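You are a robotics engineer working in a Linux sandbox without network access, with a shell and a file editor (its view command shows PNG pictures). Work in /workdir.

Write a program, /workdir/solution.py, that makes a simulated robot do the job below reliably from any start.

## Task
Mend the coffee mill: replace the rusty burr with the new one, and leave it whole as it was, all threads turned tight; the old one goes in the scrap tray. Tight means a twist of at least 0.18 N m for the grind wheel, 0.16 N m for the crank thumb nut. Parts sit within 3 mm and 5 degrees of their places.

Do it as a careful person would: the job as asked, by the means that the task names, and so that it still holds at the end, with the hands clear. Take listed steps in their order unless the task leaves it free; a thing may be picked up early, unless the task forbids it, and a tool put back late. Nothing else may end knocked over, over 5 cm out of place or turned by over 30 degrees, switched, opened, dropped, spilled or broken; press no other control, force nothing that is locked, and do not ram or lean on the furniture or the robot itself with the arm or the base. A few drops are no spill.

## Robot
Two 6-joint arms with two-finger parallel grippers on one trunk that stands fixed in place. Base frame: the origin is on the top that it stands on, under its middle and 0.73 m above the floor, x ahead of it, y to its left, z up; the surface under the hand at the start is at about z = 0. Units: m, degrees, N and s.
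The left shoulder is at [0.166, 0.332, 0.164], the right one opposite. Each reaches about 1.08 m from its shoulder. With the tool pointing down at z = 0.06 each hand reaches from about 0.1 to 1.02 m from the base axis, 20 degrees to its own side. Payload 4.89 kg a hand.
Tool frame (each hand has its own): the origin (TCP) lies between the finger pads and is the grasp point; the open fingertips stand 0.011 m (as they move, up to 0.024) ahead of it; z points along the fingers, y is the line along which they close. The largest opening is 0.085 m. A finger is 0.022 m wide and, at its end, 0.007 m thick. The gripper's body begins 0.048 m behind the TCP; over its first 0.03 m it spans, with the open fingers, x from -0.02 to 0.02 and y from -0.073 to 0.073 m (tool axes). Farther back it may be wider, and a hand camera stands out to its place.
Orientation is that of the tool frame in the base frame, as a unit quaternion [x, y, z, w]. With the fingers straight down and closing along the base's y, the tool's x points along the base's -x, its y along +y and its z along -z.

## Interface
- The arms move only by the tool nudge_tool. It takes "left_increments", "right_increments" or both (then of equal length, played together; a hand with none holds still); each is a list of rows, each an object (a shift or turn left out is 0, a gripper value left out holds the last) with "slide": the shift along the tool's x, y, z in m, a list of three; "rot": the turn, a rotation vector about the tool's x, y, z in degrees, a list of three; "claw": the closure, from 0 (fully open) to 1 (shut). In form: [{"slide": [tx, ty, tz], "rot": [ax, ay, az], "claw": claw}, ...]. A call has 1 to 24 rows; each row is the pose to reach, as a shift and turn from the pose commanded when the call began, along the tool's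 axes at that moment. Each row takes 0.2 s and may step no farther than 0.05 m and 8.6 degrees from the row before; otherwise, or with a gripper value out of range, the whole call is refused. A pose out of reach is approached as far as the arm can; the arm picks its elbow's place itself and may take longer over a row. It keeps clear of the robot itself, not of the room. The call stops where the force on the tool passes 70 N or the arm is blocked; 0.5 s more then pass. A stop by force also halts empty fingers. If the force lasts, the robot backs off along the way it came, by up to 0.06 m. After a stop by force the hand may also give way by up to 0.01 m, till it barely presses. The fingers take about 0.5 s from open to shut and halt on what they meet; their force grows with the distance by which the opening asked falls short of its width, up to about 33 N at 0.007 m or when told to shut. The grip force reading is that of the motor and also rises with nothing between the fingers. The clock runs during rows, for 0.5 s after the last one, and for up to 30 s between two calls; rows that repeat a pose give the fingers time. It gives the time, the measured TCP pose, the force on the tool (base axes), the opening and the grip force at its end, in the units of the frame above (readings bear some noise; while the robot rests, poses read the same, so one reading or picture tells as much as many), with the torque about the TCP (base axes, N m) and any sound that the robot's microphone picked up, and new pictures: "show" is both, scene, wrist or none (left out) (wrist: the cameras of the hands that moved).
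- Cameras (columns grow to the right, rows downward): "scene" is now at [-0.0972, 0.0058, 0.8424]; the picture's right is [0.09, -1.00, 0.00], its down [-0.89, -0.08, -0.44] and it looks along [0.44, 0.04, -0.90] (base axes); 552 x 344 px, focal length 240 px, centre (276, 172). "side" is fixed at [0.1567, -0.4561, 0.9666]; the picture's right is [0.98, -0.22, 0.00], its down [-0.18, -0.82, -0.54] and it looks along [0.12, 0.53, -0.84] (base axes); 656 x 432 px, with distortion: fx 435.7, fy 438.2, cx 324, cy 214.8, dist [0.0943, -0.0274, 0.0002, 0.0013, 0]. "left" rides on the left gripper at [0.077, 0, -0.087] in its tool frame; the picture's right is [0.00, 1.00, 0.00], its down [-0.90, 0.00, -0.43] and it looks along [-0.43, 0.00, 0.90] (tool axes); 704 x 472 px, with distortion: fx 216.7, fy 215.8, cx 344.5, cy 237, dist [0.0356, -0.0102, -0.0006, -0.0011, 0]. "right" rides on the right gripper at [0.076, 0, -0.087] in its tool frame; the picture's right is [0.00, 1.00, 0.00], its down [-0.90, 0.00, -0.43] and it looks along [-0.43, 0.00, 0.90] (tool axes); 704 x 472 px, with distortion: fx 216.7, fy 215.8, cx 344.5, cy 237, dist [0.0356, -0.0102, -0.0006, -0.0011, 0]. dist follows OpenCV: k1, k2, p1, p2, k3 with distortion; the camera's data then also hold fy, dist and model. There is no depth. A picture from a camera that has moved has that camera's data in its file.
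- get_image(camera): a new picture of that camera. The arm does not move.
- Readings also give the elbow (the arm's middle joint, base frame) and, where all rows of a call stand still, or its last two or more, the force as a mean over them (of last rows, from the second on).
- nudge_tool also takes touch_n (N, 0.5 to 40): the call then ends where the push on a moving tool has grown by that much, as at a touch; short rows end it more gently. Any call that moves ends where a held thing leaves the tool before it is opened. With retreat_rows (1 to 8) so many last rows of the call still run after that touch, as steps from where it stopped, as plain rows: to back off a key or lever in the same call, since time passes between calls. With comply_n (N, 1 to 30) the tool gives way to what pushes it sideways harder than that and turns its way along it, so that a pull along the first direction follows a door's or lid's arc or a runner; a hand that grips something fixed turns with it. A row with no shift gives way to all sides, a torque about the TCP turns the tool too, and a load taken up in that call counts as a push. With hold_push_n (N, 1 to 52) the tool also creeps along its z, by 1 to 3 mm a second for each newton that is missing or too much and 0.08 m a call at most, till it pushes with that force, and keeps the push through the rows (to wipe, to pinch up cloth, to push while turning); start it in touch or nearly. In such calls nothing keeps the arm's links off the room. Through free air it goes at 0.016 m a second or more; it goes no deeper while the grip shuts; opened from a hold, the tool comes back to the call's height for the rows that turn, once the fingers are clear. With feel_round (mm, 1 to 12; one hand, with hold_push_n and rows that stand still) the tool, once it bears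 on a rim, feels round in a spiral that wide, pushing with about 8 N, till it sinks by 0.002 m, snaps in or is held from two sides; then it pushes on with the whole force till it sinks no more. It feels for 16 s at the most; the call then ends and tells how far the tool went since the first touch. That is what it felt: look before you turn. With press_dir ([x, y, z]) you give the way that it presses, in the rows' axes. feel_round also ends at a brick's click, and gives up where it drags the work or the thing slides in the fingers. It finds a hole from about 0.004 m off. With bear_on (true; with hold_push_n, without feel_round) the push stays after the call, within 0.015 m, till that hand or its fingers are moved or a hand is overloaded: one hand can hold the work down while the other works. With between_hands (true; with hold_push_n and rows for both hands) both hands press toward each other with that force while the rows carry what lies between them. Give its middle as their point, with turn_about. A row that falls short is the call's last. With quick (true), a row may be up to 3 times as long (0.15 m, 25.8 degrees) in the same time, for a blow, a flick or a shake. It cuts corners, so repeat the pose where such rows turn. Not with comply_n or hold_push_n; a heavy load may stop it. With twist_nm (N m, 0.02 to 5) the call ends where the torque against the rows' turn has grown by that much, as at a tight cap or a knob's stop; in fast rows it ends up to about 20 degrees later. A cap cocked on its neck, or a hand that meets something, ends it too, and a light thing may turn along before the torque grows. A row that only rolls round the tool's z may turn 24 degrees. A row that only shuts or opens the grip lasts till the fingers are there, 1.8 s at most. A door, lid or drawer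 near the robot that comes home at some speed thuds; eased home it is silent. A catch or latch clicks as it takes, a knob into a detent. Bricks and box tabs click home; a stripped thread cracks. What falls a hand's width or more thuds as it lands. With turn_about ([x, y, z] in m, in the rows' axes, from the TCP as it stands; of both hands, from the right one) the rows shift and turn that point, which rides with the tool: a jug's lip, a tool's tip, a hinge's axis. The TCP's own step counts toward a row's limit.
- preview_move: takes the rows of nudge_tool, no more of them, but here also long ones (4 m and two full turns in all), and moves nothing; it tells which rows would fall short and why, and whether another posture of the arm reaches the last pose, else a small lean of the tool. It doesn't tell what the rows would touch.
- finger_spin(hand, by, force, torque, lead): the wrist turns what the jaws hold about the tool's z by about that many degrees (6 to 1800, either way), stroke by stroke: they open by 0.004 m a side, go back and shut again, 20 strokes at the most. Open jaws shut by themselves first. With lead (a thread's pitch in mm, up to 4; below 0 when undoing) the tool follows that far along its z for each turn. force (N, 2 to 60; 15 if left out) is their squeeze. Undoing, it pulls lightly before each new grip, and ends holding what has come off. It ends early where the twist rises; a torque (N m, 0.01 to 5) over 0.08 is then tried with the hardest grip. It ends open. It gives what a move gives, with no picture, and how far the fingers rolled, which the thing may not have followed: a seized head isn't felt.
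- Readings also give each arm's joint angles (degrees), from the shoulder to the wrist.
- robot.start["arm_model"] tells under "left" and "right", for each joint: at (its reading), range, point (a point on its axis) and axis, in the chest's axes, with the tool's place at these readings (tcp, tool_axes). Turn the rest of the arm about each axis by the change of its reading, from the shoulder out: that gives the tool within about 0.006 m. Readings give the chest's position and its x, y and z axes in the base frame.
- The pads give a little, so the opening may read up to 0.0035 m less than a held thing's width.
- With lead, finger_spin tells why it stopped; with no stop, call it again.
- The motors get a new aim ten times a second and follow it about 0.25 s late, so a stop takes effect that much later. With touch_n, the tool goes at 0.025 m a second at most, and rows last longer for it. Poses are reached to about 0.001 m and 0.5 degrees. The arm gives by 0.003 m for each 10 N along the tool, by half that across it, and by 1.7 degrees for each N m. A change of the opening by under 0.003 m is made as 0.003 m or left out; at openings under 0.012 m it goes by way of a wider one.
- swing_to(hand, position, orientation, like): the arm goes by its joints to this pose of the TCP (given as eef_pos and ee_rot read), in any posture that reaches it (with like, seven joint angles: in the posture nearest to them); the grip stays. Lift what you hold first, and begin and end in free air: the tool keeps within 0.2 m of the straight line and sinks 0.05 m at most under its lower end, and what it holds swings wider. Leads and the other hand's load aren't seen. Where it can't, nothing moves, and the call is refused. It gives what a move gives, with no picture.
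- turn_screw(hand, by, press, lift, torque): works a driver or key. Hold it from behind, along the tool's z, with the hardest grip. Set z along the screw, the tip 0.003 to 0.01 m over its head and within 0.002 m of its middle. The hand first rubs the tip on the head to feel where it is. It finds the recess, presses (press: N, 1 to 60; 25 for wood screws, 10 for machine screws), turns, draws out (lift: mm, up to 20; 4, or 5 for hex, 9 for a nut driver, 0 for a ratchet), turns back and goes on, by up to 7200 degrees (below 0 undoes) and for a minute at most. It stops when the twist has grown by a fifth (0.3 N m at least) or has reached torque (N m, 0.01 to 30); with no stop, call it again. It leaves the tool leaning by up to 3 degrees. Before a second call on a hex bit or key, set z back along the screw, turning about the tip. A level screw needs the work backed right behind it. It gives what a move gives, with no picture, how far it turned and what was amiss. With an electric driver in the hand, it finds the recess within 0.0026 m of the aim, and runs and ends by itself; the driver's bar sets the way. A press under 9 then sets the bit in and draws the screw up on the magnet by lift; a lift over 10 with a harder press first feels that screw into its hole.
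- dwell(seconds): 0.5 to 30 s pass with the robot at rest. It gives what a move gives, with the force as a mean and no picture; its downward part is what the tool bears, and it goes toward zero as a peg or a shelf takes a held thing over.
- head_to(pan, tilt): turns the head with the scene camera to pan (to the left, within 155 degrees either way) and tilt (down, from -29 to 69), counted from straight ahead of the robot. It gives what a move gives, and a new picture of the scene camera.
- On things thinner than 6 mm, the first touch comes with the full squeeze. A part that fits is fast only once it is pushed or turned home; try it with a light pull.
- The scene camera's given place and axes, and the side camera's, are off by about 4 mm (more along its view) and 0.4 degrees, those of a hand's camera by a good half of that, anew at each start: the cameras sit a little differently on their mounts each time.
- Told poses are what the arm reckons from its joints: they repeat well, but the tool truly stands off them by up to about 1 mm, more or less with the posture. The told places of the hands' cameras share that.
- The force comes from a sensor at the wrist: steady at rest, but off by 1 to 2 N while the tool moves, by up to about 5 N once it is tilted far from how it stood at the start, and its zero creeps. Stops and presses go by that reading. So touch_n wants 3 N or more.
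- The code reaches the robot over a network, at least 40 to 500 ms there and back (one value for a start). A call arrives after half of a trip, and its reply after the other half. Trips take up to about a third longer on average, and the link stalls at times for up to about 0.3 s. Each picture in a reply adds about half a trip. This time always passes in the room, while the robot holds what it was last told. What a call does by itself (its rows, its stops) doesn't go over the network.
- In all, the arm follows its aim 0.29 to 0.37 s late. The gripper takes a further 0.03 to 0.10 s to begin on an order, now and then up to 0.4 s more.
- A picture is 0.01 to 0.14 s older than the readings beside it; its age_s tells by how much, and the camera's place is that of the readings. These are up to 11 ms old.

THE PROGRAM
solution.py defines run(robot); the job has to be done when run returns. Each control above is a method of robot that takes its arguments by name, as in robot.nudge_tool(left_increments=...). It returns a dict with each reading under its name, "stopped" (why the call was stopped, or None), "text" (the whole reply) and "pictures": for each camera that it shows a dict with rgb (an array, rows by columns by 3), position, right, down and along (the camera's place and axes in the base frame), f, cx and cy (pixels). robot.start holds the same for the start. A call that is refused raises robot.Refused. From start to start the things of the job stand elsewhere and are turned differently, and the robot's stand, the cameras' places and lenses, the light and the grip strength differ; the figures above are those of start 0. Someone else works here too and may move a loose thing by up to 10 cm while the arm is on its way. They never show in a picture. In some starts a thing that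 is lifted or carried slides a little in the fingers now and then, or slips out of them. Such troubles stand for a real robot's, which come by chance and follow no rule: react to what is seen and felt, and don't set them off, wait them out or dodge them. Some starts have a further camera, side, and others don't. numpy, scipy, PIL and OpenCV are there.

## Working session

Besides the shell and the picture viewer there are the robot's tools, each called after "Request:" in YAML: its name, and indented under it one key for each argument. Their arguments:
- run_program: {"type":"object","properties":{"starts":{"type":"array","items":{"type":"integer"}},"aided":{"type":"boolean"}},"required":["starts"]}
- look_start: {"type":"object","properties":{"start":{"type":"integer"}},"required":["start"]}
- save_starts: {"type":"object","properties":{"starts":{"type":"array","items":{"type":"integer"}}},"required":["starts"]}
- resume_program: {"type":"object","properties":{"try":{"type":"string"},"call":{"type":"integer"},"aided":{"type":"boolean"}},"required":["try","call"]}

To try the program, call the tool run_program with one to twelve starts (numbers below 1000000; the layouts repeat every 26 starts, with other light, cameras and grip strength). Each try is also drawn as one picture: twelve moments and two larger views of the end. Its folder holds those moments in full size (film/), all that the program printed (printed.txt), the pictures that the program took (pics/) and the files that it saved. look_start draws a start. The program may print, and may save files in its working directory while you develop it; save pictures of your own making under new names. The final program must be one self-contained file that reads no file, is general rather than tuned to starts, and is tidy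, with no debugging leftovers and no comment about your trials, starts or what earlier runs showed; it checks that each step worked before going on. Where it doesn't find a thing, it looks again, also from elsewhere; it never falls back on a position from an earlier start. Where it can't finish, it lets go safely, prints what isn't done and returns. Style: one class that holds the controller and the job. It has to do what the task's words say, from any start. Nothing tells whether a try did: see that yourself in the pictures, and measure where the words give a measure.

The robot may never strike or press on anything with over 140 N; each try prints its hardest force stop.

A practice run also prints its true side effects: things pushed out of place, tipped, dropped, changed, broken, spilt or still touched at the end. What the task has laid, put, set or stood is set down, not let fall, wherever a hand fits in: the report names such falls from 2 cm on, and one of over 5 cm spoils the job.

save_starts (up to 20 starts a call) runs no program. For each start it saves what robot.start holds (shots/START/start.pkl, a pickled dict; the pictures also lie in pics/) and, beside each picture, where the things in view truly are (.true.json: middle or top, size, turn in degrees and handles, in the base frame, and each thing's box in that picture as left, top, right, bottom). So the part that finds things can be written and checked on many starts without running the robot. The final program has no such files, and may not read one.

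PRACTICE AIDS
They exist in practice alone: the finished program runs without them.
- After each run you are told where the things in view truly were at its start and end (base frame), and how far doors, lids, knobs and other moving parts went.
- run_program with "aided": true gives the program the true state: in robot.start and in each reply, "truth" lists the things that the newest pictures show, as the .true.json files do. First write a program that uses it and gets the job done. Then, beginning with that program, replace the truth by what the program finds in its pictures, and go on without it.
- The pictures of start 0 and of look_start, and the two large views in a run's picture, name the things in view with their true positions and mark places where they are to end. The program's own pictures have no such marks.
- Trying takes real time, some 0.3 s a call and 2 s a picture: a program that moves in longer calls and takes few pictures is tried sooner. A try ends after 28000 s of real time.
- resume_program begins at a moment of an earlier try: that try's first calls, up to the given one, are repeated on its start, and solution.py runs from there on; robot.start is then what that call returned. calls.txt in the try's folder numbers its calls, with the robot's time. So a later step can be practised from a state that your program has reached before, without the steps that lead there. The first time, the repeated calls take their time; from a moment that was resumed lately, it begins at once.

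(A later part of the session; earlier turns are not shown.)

```bash
cd /workdir; awk '$1>=20 || /^#/' runs/036_start142/calls.log | grep -v -E "jaws<unscrew" | cut -c1-215 | sed -n '1,200p' | tail -62
```

```text
# survey True [ 0.177 -0.087]
20 t32  travel<calibrate<prepare r [0.1766 -0.0847 0.3198] F[0.7 0.5 -0.5] M[-0.06 0.11 -0.01] w60.5 j 49 -23 -142 
21 t33  travel<calibrate<prepare r [0.1769 -0.0849 0.2601] F[0.8 0 0.6] M[0 0.13 0.01] w60.5 j 49 -22 -142 
23 t35  travel<calibrate<prepare r [0.1771 -0.0855 0.3198] F[-0.1 0.3 -1.1] M[-0.05 -0.01 -0.01] w60.5 j 48 -23 -142 
24 t40  travel<calibrate<prepare r [0.177 -0.0854 0.3197] F[0.4 0.5 -0.5] M[-0.07 0.07 -0.01] w60.5 j 49 -23 11 
25 t43  travel<calibrate<prepare r [0.177 -0.0854 0.3194] F[0.9 0.1 -0.2] M[0 0.13 -0.01] w60.5 j 48 -23 98 
26 t44  travel<calibrate<prepare r [0.1774 -0.085 0.2593] F[0.5 0.1 -0.2] M[-0.03 0.08 0.01] w60.5 j 48 -22 98 
# mount [ 0.7  1.8  1.  12.2  2.5  1.2]
28 t46  travel<view_mill<measure_mill r [0.1774 -0.085 0.3197] F[-0.2 0 -1] M[0 -0.02 -0.03] w60.5 j 48 -23 98 
29 t50  travel<view_mill<measure_mill r [0.2022 -0.0125 0.3198] F[0.5 -0.3 -0.2] M[0.03 0.05 0] w60.5 j 53 -11 -18 
30 t52  travel<view_mill<measure_mill r [0.2026 -0.0121 0.26] F[0 -0.2 0.3] M[0.03 0 0.01] w60.5 j 53 -10 -18 
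# mill err [0.9 0.5] yaw 0.0 top thumb nut / thumb nut
32 t57 thumb nut travel<take<take_off r [0.1812 -0.0709 0.2455] F[0 0 -0.4] M[0.02 0.02 0] w38.3 j 50 -19 131 
33 t59 thumb nut travel<take<take_off r [0.1761 -0.0844 0.2421] F[0.6 1 0.2] M[-0.14 0.1 0] w38.3 j 49 -22 166 
34 t60 thumb nut travel<take<take_off r [0.1761 -0.0844 0.2421] F[0.7 1.1 0.5] M[-0.16 0.11 0] w38.3 j 49 -22 166 
35 t62 thumb nut take<take_off<remove r [0.1757 -0.0844 0.219] F[0.4 -0.3 0.8] M[0.03 0.06 0] w38.3 j 49 -21 166 
36 t63 thumb nut jaws<take<take_off r [0.1754 -0.0843 0.2191] F[-0.6 0.2 1.1] M[0.07 0.1 0.01] w23.6 j 49 -21 166 
37 t67 thumb nut roll<unscrew<take_off r [0.1757 -0.0844 0.22] F[0.6 0.2 0.2] M[0.11 0.15 -0.03] w23.6 j 49 -21 -166 
39 t72 thumb nut roll<unscrew<take_off r [0.1757 -0.0846 0.2196] F[0.8 -0.1 0.1] M[0.02 0.12 0] w35.6 j 49 -21 166 
41 t77 thumb nut roll<unscrew<take_off r [0.1755 -0.0847 0.2205] F[0.4 0.7 0] M[-0.13 0.03 -0.04] w22.9 j 49 -21 -166 
43 t82 thumb nut roll<unscrew<take_off r [0.1754 -0.085 0.2207] F[0.8 -0.2 -0.7] M[0.03 0.11 -0.01] w35.3 j 49 -21 166 
45 t87 thumb nut roll<unscrew<take_off r [0.1753 -0.0849 0.2214] F[0.4 0 -0.2] M[-0.01 0.05 -0.03] w23.2 j 49 -21 -166 
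47 t92 thumb nut roll<unscrew<take_off r [0.1758 -0.0847 0.2212] F[-0.1 -0.2 -0.1] M[0.02 -0.02 -0.01] w35.3 j 48 -21 165 
49 t97 thumb nut roll<unscrew<take_off r [0.1756 -0.0848 0.2224] F[0.1 -0.3 0.4] M[0.02 0.06 -0.02] w23.6 j 49 -21 -165 
51 t102 thumb nut roll<unscrew<take_off r [0.1756 -0.0848 0.2227] F[0.8 -0.3 0.1] M[0.04 0.12 0] w35.6 j 49 -21 166 
53 t107 thumb nut roll<unscrew<take_off r [0.1754 -0.0849 0.2237] F[0.5 0.2 -0.2] M[-0.03 0.05 -0.03] w23.9 j 49 -21 -166 
55 t112 thumb nut roll<unscrew<take_off r [0.1755 -0.085 0.2234] F[-0.1 0 0] M[-0.01 -0.01 0] w36.0 j 49 -21 166 
57 t117 thumb nut roll<unscrew<take_off r [0.1755 -0.085 0.2244] F[0.8 -1 0.8] M[0.12 0.11 -0.04] w23.9 j 49 -21 -166 
59 t122 thumb nut roll<unscrew<take_off r [0.1755 -0.0851 0.2241] F[-0.1 0 -0.4] M[0 0 0.01] w36.0 j 49 -21 166 
61 t128 thumb nut roll<unscrew<take_off r [0.1756 -0.0849 0.2254] F[0.2 0 -0.9] M[0 0.03 -0.01] w23.2 j 49 -21 -166 
62 t129 thumb nut unscrew<take_off<remove r [0.1753 -0.0848 0.2314] F[-0.1 -0.7 -1.1] M[0.1 -0.01 -0.01] w23.2 j 49 -21 -166 
63 t130 thumb nut lower<lift_off<take_off r [0.1754 -0.0847 0.2376] F[0.7 0.1 -1.3] M[-0.03 0.1 -0.01] w23.2 j 49 -21 -166 
# set_down thumb nut [280  70  46  51   0   0] tilt 0
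65 t132 thumb nut travel<set_down<lay_aside r [0.1753 -0.085 0.2573] F[0.4 0 -1.9] M[-0.01 0.06 -0.02] w23.2 j 49 -22 -166 
66 t134 thumb nut travel<set_down<lay_aside r [0.1838 -0.0704 0.2512] F[0 -0.1 0.1] M[0.01 -0.02 0.01] w48.4 j 49 -19 -151 
67 t135 thumb nut jaws<travel<set_down r [0.1838 -0.0704 0.2512] F[-0.3 -0.3 -0.4] M[0.03 -0.05 0.01] w0.0 j 49 -19 -151 
# LOST thumb nut at [ 0.184 -0.07   0.251] in ['set_down', 'lay_aside']
68 t139 thumb nut travel<view_mill<measure_mill r [0.2005 -0.0116 0.2598] F[0.3 -0.7 -0.6] M[0.1 0.04 -0.01] w59.9 j 53 -10 -18 
# mill err [1.2 0.5] yaw 0.0 top thumb nut / thumb nut
70 t143 thumb nut travel<take<take_off r [0.1763 -0.0844 0.2425] F[0 0.5 -0.6] M[-0.07 0.02 -0.01] w38.0 j 49 -22 76 
71 t144 thumb nut travel<take<take_off r [0.1759 -0.0845 0.2408] F[-0.2 0.8 -0.2] M[-0.12 -0.02 0] w38.0 j 49 -22 76 
72 t146 thumb nut take<take_off<remove r [0.177 -0.0842 0.2193] F[0.1 0.1 0] M[-0.03 0.02 0.01] w38.0 j 48 -21 75 
73 t148 thumb nut jaws<take<take_off r [0.1768 -0.0846 0.2191] F[1.2 -0.6 0.7] M[0.02 0.24 -0.03] w23.2 j 48 -21 76 
74 t152 thumb nut roll<unscrew<take_off r [0.1756 -0.085 0.2187] F[-4 -1.1 0.7] M[-0.01 -0.05 0.02] w23.2 j 49 -21 166 
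75 t155 thumb nut roll<unscrew<take_off r [0.1758 -0.0847 0.2195] F[-3 0.2 -0.6] M[-0.08 0 0] w23.2 j 49 -20 -166 
76 t157 thumb nut unscrew<take_off<remove r [0.1762 -0.0846 0.2225] F[-0.2 -0.6 -1.1] M[0.08 -0.02 -0.01] w23.2 j 49 -21 -166 stopped in row 4 (right hand): the force on the tool changed by as much as was asked; the
77 t158 thumb nut unscrew<take_off<remove r [0.176 -0.0848 0.2201] F[-0.7 -0.2 -0.2] M[-0.01 0.07 0.01] w23.2 j 49 -21 -166 
79 t163 thumb nut roll<unscrew<take_off r [0.1768 -0.0848 0.2196] F[0.1 -0.8 -0.6] M[0.12 0.01 0] w34.7 j 49 -21 166 
81 t169 thumb nut roll<unscrew<take_off r [0.1763 -0.0848 0.2213] F[0.9 0 -0.4] M[-0.01 0.12 -0.02] w23.2 j 49 -21 -166 
82 t170 thumb nut unscrew<take_off<remove r [0.1766 -0.0844 0.2268] F[0.4 0.1 -1.3] M[-0.02 0.05 -0.02] w23.2 j 49 -21 -166 
83 t172 thumb nut lower<lift_off<take_off r [0.1763 -0.0845 0.2383] F[1 -0.1 -1.7] M[0.02 0.15 -0.02] w23.2 j 49 -22 -166 
# set_down thumb nut [280  70  46  51   0   0] tilt 0
# route z [26 26 25 25 25 25 23 21 21 21 21 19 17 15 13 11 11 11 11 11 11 11  7] gaps [25 25 18 20 24 29 23 25 27 29 34 24 28 28 28 26 23 22 21 22 25 29 23]
85 t174 thumb nut travel<set_down<lay_aside r [0.1764 -0.0848 0.2579] F[1.2 -0.7 -0.7] M[0.1 0.17 -0.02] w23.2 j 49 -22 -166 
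86 t179 thumb nut travel<set_down<lay_aside r [0.2761 0.0628 0.1118] F[-1.1 -4.4 0.1] M[0.39 -0.13 0.05] w23.2 j 51 12 -8 
87 t180 thumb nut travel<set_down<lay_aside r [0.2835 0.068 0.0875] F[7 -11.1 37.2] M[-1.7 2.17 1] w23.2 j 50 17 -2 
88 t182 thumb nut travel<set_down<lay_aside r [0.3094 0.0931 0.088] F[3.3 -2.2 8.9] M[-0.46 0.67 0.24] w23.2 j 50 20 -4 stopped in row 2 (right hand): the arm was blocked (hand on something outside); the commanded p
89 t183  withdraw r [0.3108 0.0954 0.0885] F[-1.6 -0.2 4.1] M[-0.33 0.01 -0.02] w23.2 j 50 20 -4 stopped in row 3 (right hand): the force on the tool changed by as much as was asked; the commanded pose now lies on t
90 t184  jaws<let_go<withdraw r [0.3099 0.0952 0.0895] F[-1.6 -0.8 2.8] M[-0.17 -0.01 -0.04] w36.0 j 50 20 -3 
91 t186  let_go<withdraw r [0.31 0.0941 0.1169] F[-0.4 -0.7 -1.4] M[0.15 -0.03 -0.09] w36.0 j 50 17 -4 
92 t188  withdraw r [0.3097 0.0924 0.3198] F[-0.1 -0.4 -0.7] M[0.06 -0.01 -0.01] w36.0 j 50 8 -4 
```

```bash
cd /workdir; ls; ls runs | tail -8; wc -l dev/v4/*.py; sed -n 1,420p dev/v4/sol.py
```

```text
__pycache__
dev
dump.py
pics
runs
shots
solution.py
start0
034_start60
034_start8
035_start60
035_start8
036_start142
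036_start143
036_start144
036_start145
  154 dev/v4/aid.py
   29 dev/v4/drop.py
 1447 dev/v4/sol.py
   47 dev/v4/x1.py
    6 dev/v4/x2.py
 1683 total
"""Replaces the rusty burr of a hand coffee mill with the new one."""
import itertools
import math
from collections import namedtuple

import cv2
import numpy as np
from scipy.ndimage import maximum_filter1d
from scipy.optimize import least_squares, minimize
from scipy.spatial.transform import Rotation

# A pose of the tool is an array: x, y, z, yaw, lean (of the closing line), tilt (about the closing line).
# A part's Place has its origin in the middle of its underside, and its z along the hole for the shaft.
Place = namedtuple('Place', 'origin axes')
View = namedtuple('View', 'rgb tones origin axes lens')
# The edges that an eye sees, on a level grid with this corner, step and height.
Sight = namedtuple('Sight', 'eye edges corner step z')
Mesh = namedtuple('Mesh', 'ends normals sharp points middle size')
# The grip for work on the shaft. level: of the fingertips above the underside, ahead: of the TCP.
Grip = namedtuple('Grip', 'width level ahead tilt')
# A way to take a part: the tool's pose, the width, and whether it is the grip for work on the shaft.
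Grasp = namedtuple('Grasp', 'pose width proper')
# A part in the hand, with its place in the tool's axes.
Load = namedtuple('Load', 'name width proper place')
# seat: height of the underside in the mill. period: turn that leaves it alike. pitch: of its thread.
# fill: how much of its surroundings must show its colour.
# rim: height and radius of a circle that shows from above. rests: lean and tilt at which it can lie.
# pinches: point, closing lines and width for taking it as it lies.
# solids: origin, axis and profile (radius, height; in mm) of the round bodies that make it up.
Part = namedtuple('Part', 'seat period pitch colour fill rim grip rests pinches solids')

UP = np.array([0.0, 0.0, 1.0])
DOWN = np.diag([-1.0, 1.0, -1.0])
ENDS = np.array([UP, -UP])
ACROSS = np.array([[math.cos(turn), math.sin(turn), 0] for turn in np.radians(np.arange(0, 360, 15))])
BURR = Part(0.103, 0, 0, 'steel', 0.08, (0.031, 0.0104), Grip(0.0208, 0.0270, 0.0180, 30), [(0, 0), (0, 111)],
            [((0, 0, 0.027), ACROSS, 0.0208), ((0, 0, 0.015), ENDS, 0.031)],
            [((0, 0, 0), 2, [(5.5, 0), (21, 0), (21, 2), (17, 11), (10.4, 22), (10.4, 31), (5.5, 31)])])
PARTS = {
    'thumb nut': Part(
        0.193, 0, 0.001, 'brass', 0.08, (0.009, 0.0120), Grip(0.0235, 0.0020, 0.0243, 0), [(0, 0), (0, 90), (0, 180)],
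        [((0, 0, 0.006), ACROSS, 0.0235), ((0, 0, 0.0085), ENDS, 0.017)],
        [((0, 0, 0), 2, [(4, 0), (11.7, 0), (11.7, 6), (11.7, 12.5), (6.3, 16.3), (0.1, 17)])]),
    'crank': Part(
        0.181, 360, 0, 'grey', 0.02, (0.012, 0.0105), Grip(0.0204, 0.0022, 0.0243, 0), [(0, 0), (75, 0), (-75, 0), (0, 161)],
        [((0.095, 0, 0.032), ACROSS, 0.026), ((0.055, 0, 0.0065), np.roll(ACROSS, 1, 1), 0.0076)],
        [((0, 0, 0), 2, [(4.4, 0), (10.3, 0), (10.3, 12), (4.4, 12)]),
         ((0, 0, 6.5), 0, [(3.8, x) for x in range(12, 101, 11)]),
         ((95, 0, 0), 2, [(6, 10), (9, 20), (13, 30), (12.7, 35), (11, 40), (7.5, 44), (3, 45.5)])]),
    'collar': Part(
        0.172, 90, 0, 'grey', 0.08, (0.009, 0.0114), Grip(0.0232, 0.0018, 0.0243, 0), [(0, 0), (0, 90)],
        [((0, 0, 0.0045), ACROSS, 0.0232), ((0, 0, 0.0045), ENDS, 0.009)],
        [((0, 0, 0), 2, [(4.4, 0), (11.4, 0), (11.4, 4.5), (11.4, 9), (4.4, 9)])]),
    'wheel': Part(
        0.163, 0, 0.0015, 'yellow', 0.08, (0.009, 0.0171), Grip(0.0332, 0.0020, 0.0234, 0), [(0, 0), (0, 90), (0, 180)],
        [((0, 0, 0.0045), ACROSS, 0.0332), ((0, 0, 0.0045), ENDS, 0.009)],
        [((0, 0, 0), 2, [(6.3, 0), (17, 0), (17, 4.5), (17, 9), (5.4, 9)])]),
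    'hopper': Part(
        0.103, 180, 0, 'copper', 0.08, (0.053, 0.0493), Grip(0.0220, 0.0470, 0.0243, 0), [(0, 0), (0, 62), (0, 130), (0, 177)],
        [((0, 0, 0.006), ACROSS, 0.058)],
        [((0, 0, 0), 2, [(24, 0), (28.5, 0), (29.5, 12), (38, 23), (45, 36), (48, 47), (49.3, 53), (47, 53)]),
         ((0, 0, 0), 2, [(11, 60), (4.5, 60)])]),
    'new burr': BURR,
    'rusty burr': BURR._replace(colour='copper'),
    'mill': Part(
        0, 0, 0, 'copper', 0.08, None, None, [(0, 91), (0, 105)], [],
        [((0, 0, 0), 2, [(63, 99), (63, 100)]), ((0, 0, 103), 2, [(29.5, 12), (38, 23), (45, 36), (48, 47), (49.3, 53), (47, 53)]),
         ((0, 0, 163), 2, [(17, 0), (17, 9), (11.4, 9), (11.4, 18)]), ((0, 0, 193), 2, [(11.7, 0), (11.7, 12.5), (6.3, 16.3)])]),
}
STACK = ('hopper', 'wheel', 'collar', 'crank', 'thumb nut')
THREAD_TURNS = 6
TIGHT = 0.3
BODY_TOP, BODY_HALF, SHOULDER, SHAFT_TOP, NUT_HEIGHT, MILL_TOP = 0.100, 0.065, 0.191, 0.204, 0.2065, 0.226
HOPPER_RIM, PLATE_RIM = (0.156, 0.0470), (0.105, 0.0376)
# Height, inner and outer radius at which the bar of a mounted part shows.
BARS = {'crank': (0.190, 0.052, 0.068), 'hopper': (0.161, 0.024, 0.040)}
TRAY_FLOOR, TRAY_TOP = 0.004, 0.030
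# Heights at which a fallen part is looked for on the mill.
PERCHES = (0.102, 0.120, 0.140, 0.158, 0.175)

# The room: beyond NEAR, whatever is not table counts as TALL. The hands stay short of FAR,
# and the elbow out of a zone (x, y, radius, top) behind the right shoulder.
NEAR, TALL, FAR = 0.45, 0.27, 0.73
KEEP_OUT = (-0.35, -0.74, 0.28, 0.47)

# Limits of the logarithms of green, red over green and green over blue, counted from the table's wood.
COLOURS = {
    'wood': ((-1.2, -0.12, -0.11), (9, 0.12, 0.25)),
    'grey': ((-9, -0.30, -0.48), (9, 0.06, -0.11)),
    'steel': ((-9, -0.60, -0.75), (9, 0.15, 0.15)),
    'brass': ((-9, -0.05, 0.28), (9, 0.33, 9)),
    'yellow': ((-1.9, -0.35, -0.50), (9, 0.33, 9)),
    'copper': ((-9, 0.30, -0.08), (9, 9, 9)),
    'red': ((-1.8, 0.22, -0.6), (9, 9, -0.08)),
    'blue': ((-1.8, -9, -9), (9, -0.27, -0.50)),
}

FULL_OPENING, FINGER_HALF = 0.0853, 0.011
SHOULDER_HEIGHT, UPPER_ARM, FOREARM = 0.164, 0.425, 0.392
WRIST_OFFSET, WRIST_LINK, WRIST_BEHIND, WRIST_LIMIT = 0.133, 0.100, 0.242, 166
TILTS = np.arange(-35, 66, 5)
CAMERA = np.array([0.077, 0.0, -0.087])
FINGER_ROW = 258
SIDE = {'right': 1, 'left': -1}
CELL = 0.005
ROUND = np.arange(0, 360, 4.0)


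# -------------------------------------------------------------------- geometry

def frame(yaw, lean=0.0, tilt=0.0):
    return Rotation.from_euler('ZXY', [yaw, lean, tilt], degrees=True).as_matrix()


def pose_at(xy, z, yaw, tilt=0.0):
    return np.r_[xy, z, yaw, 0.0, tilt]


def tool_axes(pose):
    return frame(*pose[3:]) @ DOWN


def shifted(pose, shift):
    return pose + np.r_[shift, 0, 0, 0]


def standing(xy, z, yaw=0.0):
    return Place(np.r_[xy, z], frame(yaw))


def placed(points, place):
    return place.origin + points @ place.axes.T


def is_upright(place):
    return place.axes[2, 2] > 0.999


def along(degrees):
    return np.stack([np.cos(np.radians(degrees)), np.sin(np.radians(degrees))], -1)


def bearing(vector):
    return math.degrees(math.atan2(vector[1], vector[0]))


def wrap(degrees, period=360):
    return (degrees + period / 2) % period - period / 2


def distance(a, b):
    return np.linalg.norm(np.subtract(a, b), axis=-1)


def square_grid(centre, half, step):
    ticks = np.arange(-half, half + step / 2, step)
    return np.dstack(np.meshgrid(ticks, ticks, indexing='ij')) + centre


def polar_grid(centre, radii, angles=ROUND):
    return centre + np.asarray(radii)[None, :, None] * along(angles)[:, None, :]


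def gaps(points, columns):
    """Distance of each point from the nearest of the upright columns (x, y, radius, top)."""
    beside = distance(points[:, None, :2], columns[:, :2]) - columns[:, 2]
    above = points[:, None, 2] - columns[:, 3]
    return np.where(np.minimum(beside, above) > 0, np.hypot(beside, above), np.maximum(beside, above)).min(1)


def fingertip(opening):
    """How far the fingertips stand ahead of the TCP."""
    return np.interp(opening, (0.022, 0.033, 0.06, FULL_OPENING), (0.0243, 0.0234, 0.0195, 0.011))


def finger_corners(opening):
    return np.array(list(itertools.product(
        (-FINGER_HALF, FINGER_HALF), (-opening / 2 - 0.007, opening / 2 + 0.007), [fingertip(opening)])))


def hand_balls(opening):
    """Balls (x, y, z in the tool's axes, radius) that cover the fingers, knuckles, body and camera."""
    half, tip = opening / 2, fingertip(opening)
    finger = [(x, half + 0.0035, tip - back, 0.0045) for x in (-0.007, 0.007) for back in (0.004, 0.016)]
    finger += [(0, half + 0.008, tip - 0.034, 0.013), (0, 0.7 * half + 0.022, tip - 0.058, 0.019), (0, 0.048, -0.066, 0.022)]
    body = [(0, 0, z, 0.043) for z in (-0.09, -0.13, -0.18)]
    return np.r_[finger, np.multiply(finger, (1, -1, 1, 1)), body, [(*CAMERA, 0.035)]]


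def mesh(solids):
    """The edges of round bodies, each with its two ends, the normals of the faces beside it, and if it is sharp."""
    edges = []
    for origin, axis, profile in solids:
        def ring(radius, height, turn):
            return np.roll(np.c_[radius * along(np.arange(turn, turn + 360, 10)), np.full(36, height)], axis + 1, 1)
        slopes = np.diff(profile, axis=0)[:, ::-1] * (1, -1)
        slopes = slopes / distance(slopes, 0)[:, None]
        for i, corner in enumerate(profile):
            below, above = slopes[max(i - 1, 0)], slopes[min(i, len(slopes) - 1)]
            sharp = below @ above < 0.88 or (abs(below[1]) > 0.999 and i in (0, len(slopes)))
            start = origin + ring(*corner, 0)
            edges.append([start, origin + ring(*corner, 10), ring(*below, 5), ring(*above, 5), np.full((36, 3), sharp)])
            if i < len(slopes):
                edges.append([start, origin + ring(*profile[i + 1], 0), ring(*above, -5), ring(*above, 5), 0 * start])
    edges = np.concatenate(edges, 1)
    ends = edges[:2] / 1000
    low, high = ends[0].min(0), ends[0].max(0)
    return Mesh(ends, edges[2:4], edges[4, :, 0] > 0, ends[0, ::5], (low + high) / 2, (high - low).max() / 2)


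MESHES = {name: mesh(part.solids) for name, part in PARTS.items()}


def centre_of(name, place):
    return placed(MESHES[name].middle, place)[:2]


def floor_of(name, place):
    return placed(MESHES[name].ends[0], place)[:, 2].min()


def resting(name, xy, floor, axes):
    """The place with these axes at which the part's middle is over the point and it touches the floor."""
    turned = Place(np.zeros(3), axes)
    return Place(np.r_[xy - centre_of(name, turned), floor - floor_of(name, turned)], axes)


def axial_grasp(name, place, yaw):
    """The grasp for work on the shaft, of a part that stands or leans at this place."""
    grip = PARTS[name].grip
    axes = place.axes @ frame(yaw - bearing(place.axes[:, 0]), 0, grip.tilt)
    angles = Rotation.from_matrix(axes).as_euler('ZXY', degrees=True)
    angles[0] = yaw + wrap(angles[0] - yaw)
    return Grasp(np.r_[placed(grip.level * UP, place) + grip.ahead * axes[:, 2], angles], grip.width, is_upright(place))


def pinch_grasps(name, place):
    """Ways to take a part as it lies, with the fingers clear of the floor and of its wider portions.

    Each comes with a cost, which mostly tells how far from upright the hand could set it down."""
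    surface = placed(np.linspace(*MESHES[name].ends, 4, endpoint=False).reshape(-1, 3), place)
    floor = surface[:, 2].min()
    for rank, (point, lines, width) in enumerate(PARTS[name].pinches):
        point = placed(point + 0.003 * place.axes[2, 2] * UP, place)
        for line, tilt in itertools.product(lines @ place.axes.T, TILTS[::2]):
            if abs(line[2]) > 0.72:
                continue
            angles = bearing(line) - 90, math.degrees(math.asin(line[2])), tilt
            axes = frame(*angles) @ DOWN
            local = (surface - point) @ axes
            wide = local[(abs(local[:, 1]) > width / 2 + 0.001) | (local[:, 2] < -0.055)]
            up = DOWN @ axes.T @ place.axes[:, 2]
            left = math.degrees(math.acos(min(1, (along(TILTS) @ (up[2], -up[0])).max())))
            for depth, aside in itertools.product((0.009, 0.005), (0, -0.004, 0.004, -0.008, 0.008)):
                position = point + axes @ (aside, 0, depth - fingertip(width))
                rubs = (abs(wide[:, 0] - aside) < FINGER_HALF + 0.001) & (wide[:, 2] < depth + 0.001)
                lowest = placed(finger_corners(width), Place(position, axes))[:, 2].min()
                if lowest > floor + 0.0008 and not rubs.any():
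                    cost = left + 20 * rank + 0.5 * abs(angles[1]) + 0.15 * abs(tilt) + 500 * (abs(aside) - depth)
                    yield cost, Grasp(np.r_[position, angles], width, False)
                    break


# -------------------------------------------------------------------- pictures

def remounted(view, error):
    """The view with its camera shifted and turned in its own axes."""
    return view._replace(origin=view.origin + view.axes @ error[:3],
                         axes=view.axes @ Rotation.from_rotvec(error[3:6]).as_matrix())


def pixels(view, xy, z):
    """Columns and rows of points at the height z."""
    points = np.concatenate([xy, np.broadcast_to(z, xy.shape[:-1])[..., None]], -1)
    local = (points - view.origin) @ view.axes
    x, y = np.moveaxis(np.clip(local[..., :2] / np.maximum(local[..., 2:], 1e-4), -3, 3), -1, 0)
    fx, fy, cx, cy, k1, k2, p1, p2, k3 = view.lens
    r2 = np.minimum(x * x + y * y, 4.5)
    gain = 1 + r2 * (k1 + r2 * (k2 + r2 * k3))
    column = cx + fx * (x * gain + 2 * p1 * x * y + p2 * (r2 + 2 * x * x))
    row = cy + fy * (y * gain + 2 * p2 * x * y + p1 * (r2 + 2 * y * y))
    return column.astype(np.float32), row.astype(np.float32)


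def in_sight(view, xy, z):
    column, row = pixels(view, xy, z)
    return (column > 1) & (column < view.rgb.shape[1] - 2) & (row > 1) & (row < FINGER_ROW)


def sample(view, image, xy, z):
    return cv2.remap(image, *pixels(view, xy, z), cv2.INTER_CUBIC, borderMode=cv2.BORDER_REPLICATE)


def shows(view, colour, xy, z):
    """Which of the points have this colour in the picture."""
    tones, (low, high) = sample(view, view.tones, xy, z), COLOURS[colour]
    return ((tones > low) & (tones < high)).all(-1)


def edge_map(view, grid, z, faint):
    """The edges on a level grid, as vectors with twice their direction and a size that nears 1."""
    patch = cv2.GaussianBlur(sample(view, view.tones, grid, z), (0, 0), 0.7) * [1, 2, 1.5]
    gx, gy = np.gradient(patch, axis=(0, 1))
    edges = ((gx + 1j * gy) ** 2).sum(2) / ((gx ** 2 + gy ** 2).sum(2) + faint ** 2)
    return np.dstack([edges.real, edges.imag]).astype(np.float32)


def match(edges, pattern):
    return cv2.filter2D(edges[..., 0], -1, pattern.real) + cv2.filter2D(edges[..., 1], -1, pattern.imag)


def find_rings(view, centre, half, z, radius):
    """Level circles of this height and radius near the centre, as (share of the rim seen, middle), best first."""
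    step = max(min(radius / 16, 0.0015), 0.7 * (view.origin[2] - z) / view.lens[0])
    grid = square_grid(centre, half + radius + 3 * step, step)
    offsets = square_grid(0, math.ceil(radius / step) + 2, 1) @ [1, 1j]
    ring = np.exp(-((abs(offsets) - radius / step) / 0.9) ** 2)
    score = match(edge_map(view, grid, z, 0.04), ring / ring.sum() * np.exp(2j * np.angle(offsets)))
    peaks = (score == cv2.dilate(score, np.ones((9, 9)))) & (score > 0.3)
    peaks &= (distance(grid, centre) <= half) & in_sight(view, grid, z)
    return sorted(zip(score[peaks], grid[peaks]), key=lambda found: -found[0])


def ring_score(view, centre, z, radius):
    return max((score for score, _ in find_rings(view, centre, 0.004, z, radius)), default=0.0)


def fit_circle(view, centre, z, radius, reach, dark_inside=False):
    """Middle, radius and edge points of the circle that lies within reach of the given one."""
    circle = np.r_[centre, radius]
    for span in (reach, max(0.0012, reach / 2)):
        radii = circle[2] + np.linspace(-span, span, 41)
        strip = sample(view, view.rgb, polar_grid(circle[:2], radii), z)
        slope = cv2.GaussianBlur(np.gradient(strip, axis=1), (7, 3), 0)
        strength = slope.sum(2) if dark_inside else np.linalg.norm(slope, axis=2)
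        best = np.clip(strength.argmax(1), 1, 39)
        before, peak, after = (strength[np.arange(len(ROUND)), best + k] for k in (-1, 0, 1))
        fine = np.clip(0.5 * (before - after) / np.minimum(before - 2 * peak + after, -1e-6), -1, 1)
        points = circle[:2] + (radii[best] + fine * span / 20)[:, None] * along(ROUND)
        fit = least_squares(lambda c: distance(points, c[:2]) - c[2], circle,
                            loss='cauchy', f_scale=0.0002, x_scale=0.001)
        circle = fit.x
    return circle[:2], circle[2], points[abs(fit.fun) < 0.0005]


def fit_mounting(views, outlines, z, guess):
    """The camera error (6 values) and circle (3 values) that bring the outlines of several views together."""
    rays = [(np.c_[points, np.full(len(points), z)] - view.origin) @ view.axes
            for view, points in zip((remounted(view, guess) for view in views), outlines)]

    def misfit(x):
        terms = [x[:3] / 0.0025, x[3:6] / 0.005]
        for view, local in zip((remounted(view, x) for view in views), rays):
            way = local @ view.axes.T
            points = view.origin[:2] + way[:, :2] * (z - view.origin[2]) / way[:, 2:]
            terms.append((distance(points, x[6:8]) - x[8]) / 0.0008)
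        return np.concatenate(terms)
    return least_squares(misfit, guess, x_scale=0.001).x


def find_bar(view, centre, z, inner, outer):
    """Direction of a narrow grey bar that runs out from the centre, or None."""
    angles = np.arange(0, 360, 0.5)
    line = polar_grid(centre, np.linspace(inner, outer, 12), angles)
    middle, left, right = (sample(view, view.tones, line + k * along(angles + 90)[:, None], z) for k in (0, 0.01, -0.01))
    bar = (shows(view, 'grey', line, z) & (np.minimum(distance(middle, left), distance(middle, right)) > 0.22)).mean(1)
    wide = np.mean([np.roll(bar, k) for k in range(-3, 4)], 0)
    if wide.max() < 0.7:
        return None
    offsets = wrap(angles - angles[wide.argmax()])
    return angles[wide.argmax()] + np.average(offsets, weights=bar * (abs(offsets) < 20))


def square_hole_yaw(view, centre, z):
    grid = square_grid(centre, 0.008, 0.0002)
    gx, gy = np.gradient(cv2.GaussianBlur(sample(view, view.rgb, grid, z).sum(2), (0, 0), 2))
    slopes = (gx + 1j * gy)[distance(grid, centre) < 0.0075]
    return np.angle((slopes ** 4 / (abs(slopes) ** 2 + 1e-6)).sum(), deg=True) / 4


def body_yaw(view, centre):
    """Direction of the edges of the mill's square top, from 0 to 90 degrees."""
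    yaws = np.arange(0, 360, 0.25)
    spread = np.r_[np.linspace(-0.06, -0.02, 20), np.linspace(0.02, 0.06, 20)]
    lines = [sample(view, view.tones, polar_grid(centre, spread, yaws + 90)
                    + (BODY_HALF + 0.0008 * k) * along(yaws)[:, None], BODY_TOP) for k in range(-2, 3)]
    contrast = sum(abs(np.clip(outer - inner, -0.15, 0.15).mean(1)).sum(1)
                   for inner, outer in zip(lines, lines[2:]))
    return yaws[contrast.reshape(4, -1).sum(0).argmax()]


def find_tray(view, colour, centre, half, z):
    """Outline of the largest patch of a tray's colour near the centre, or None."""
    grid = square_grid(centre, half, 0.002)
    mask = (shows(view, colour, grid, z) & in_sight(view, grid, z)).astype(np.uint8)
    mask = cv2.morphologyEx(mask, cv2.MORPH_OPEN, np.ones((3, 3)))
    count, labels, stats, _ = cv2.connectedComponentsWithStats(mask)
    areas = stats[1:, cv2.CC_STAT_AREA] * 0.002 ** 2
    areas[areas > 0.03] = 0
    if count < 2 or areas.max() < 0.004:
        return None
    return cv2.convexHull(grid[labels == 1 + areas.argmax()].astype(np.float32))[:, 0]


def middle_of(outline):
    return np.array(cv2.minAreaRect(outline)[0])


def find_mill(view, centre, half):
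    """Rough middle of the mill near the centre and the rim by which it shows, or None."""
    for rim, colour, probe in ((HOPPER_RIM, 'copper', (0.030, 0.040)), (PLATE_RIM, 'grey', (0.025, 0.029))):
        for score, xy in find_rings(view, centre, half, *rim):
            if score > 0.62 and shows(view, colour, polar_grid(xy, probe), rim[0]).mean() > 0.45:
                return xy, rim
    return None


def find_copper(views):
    """The spot on the near part of the table that shows most copper."""
    grid = square_grid(np.array([0.12, 0.0]), 0.33, 0.004)
```

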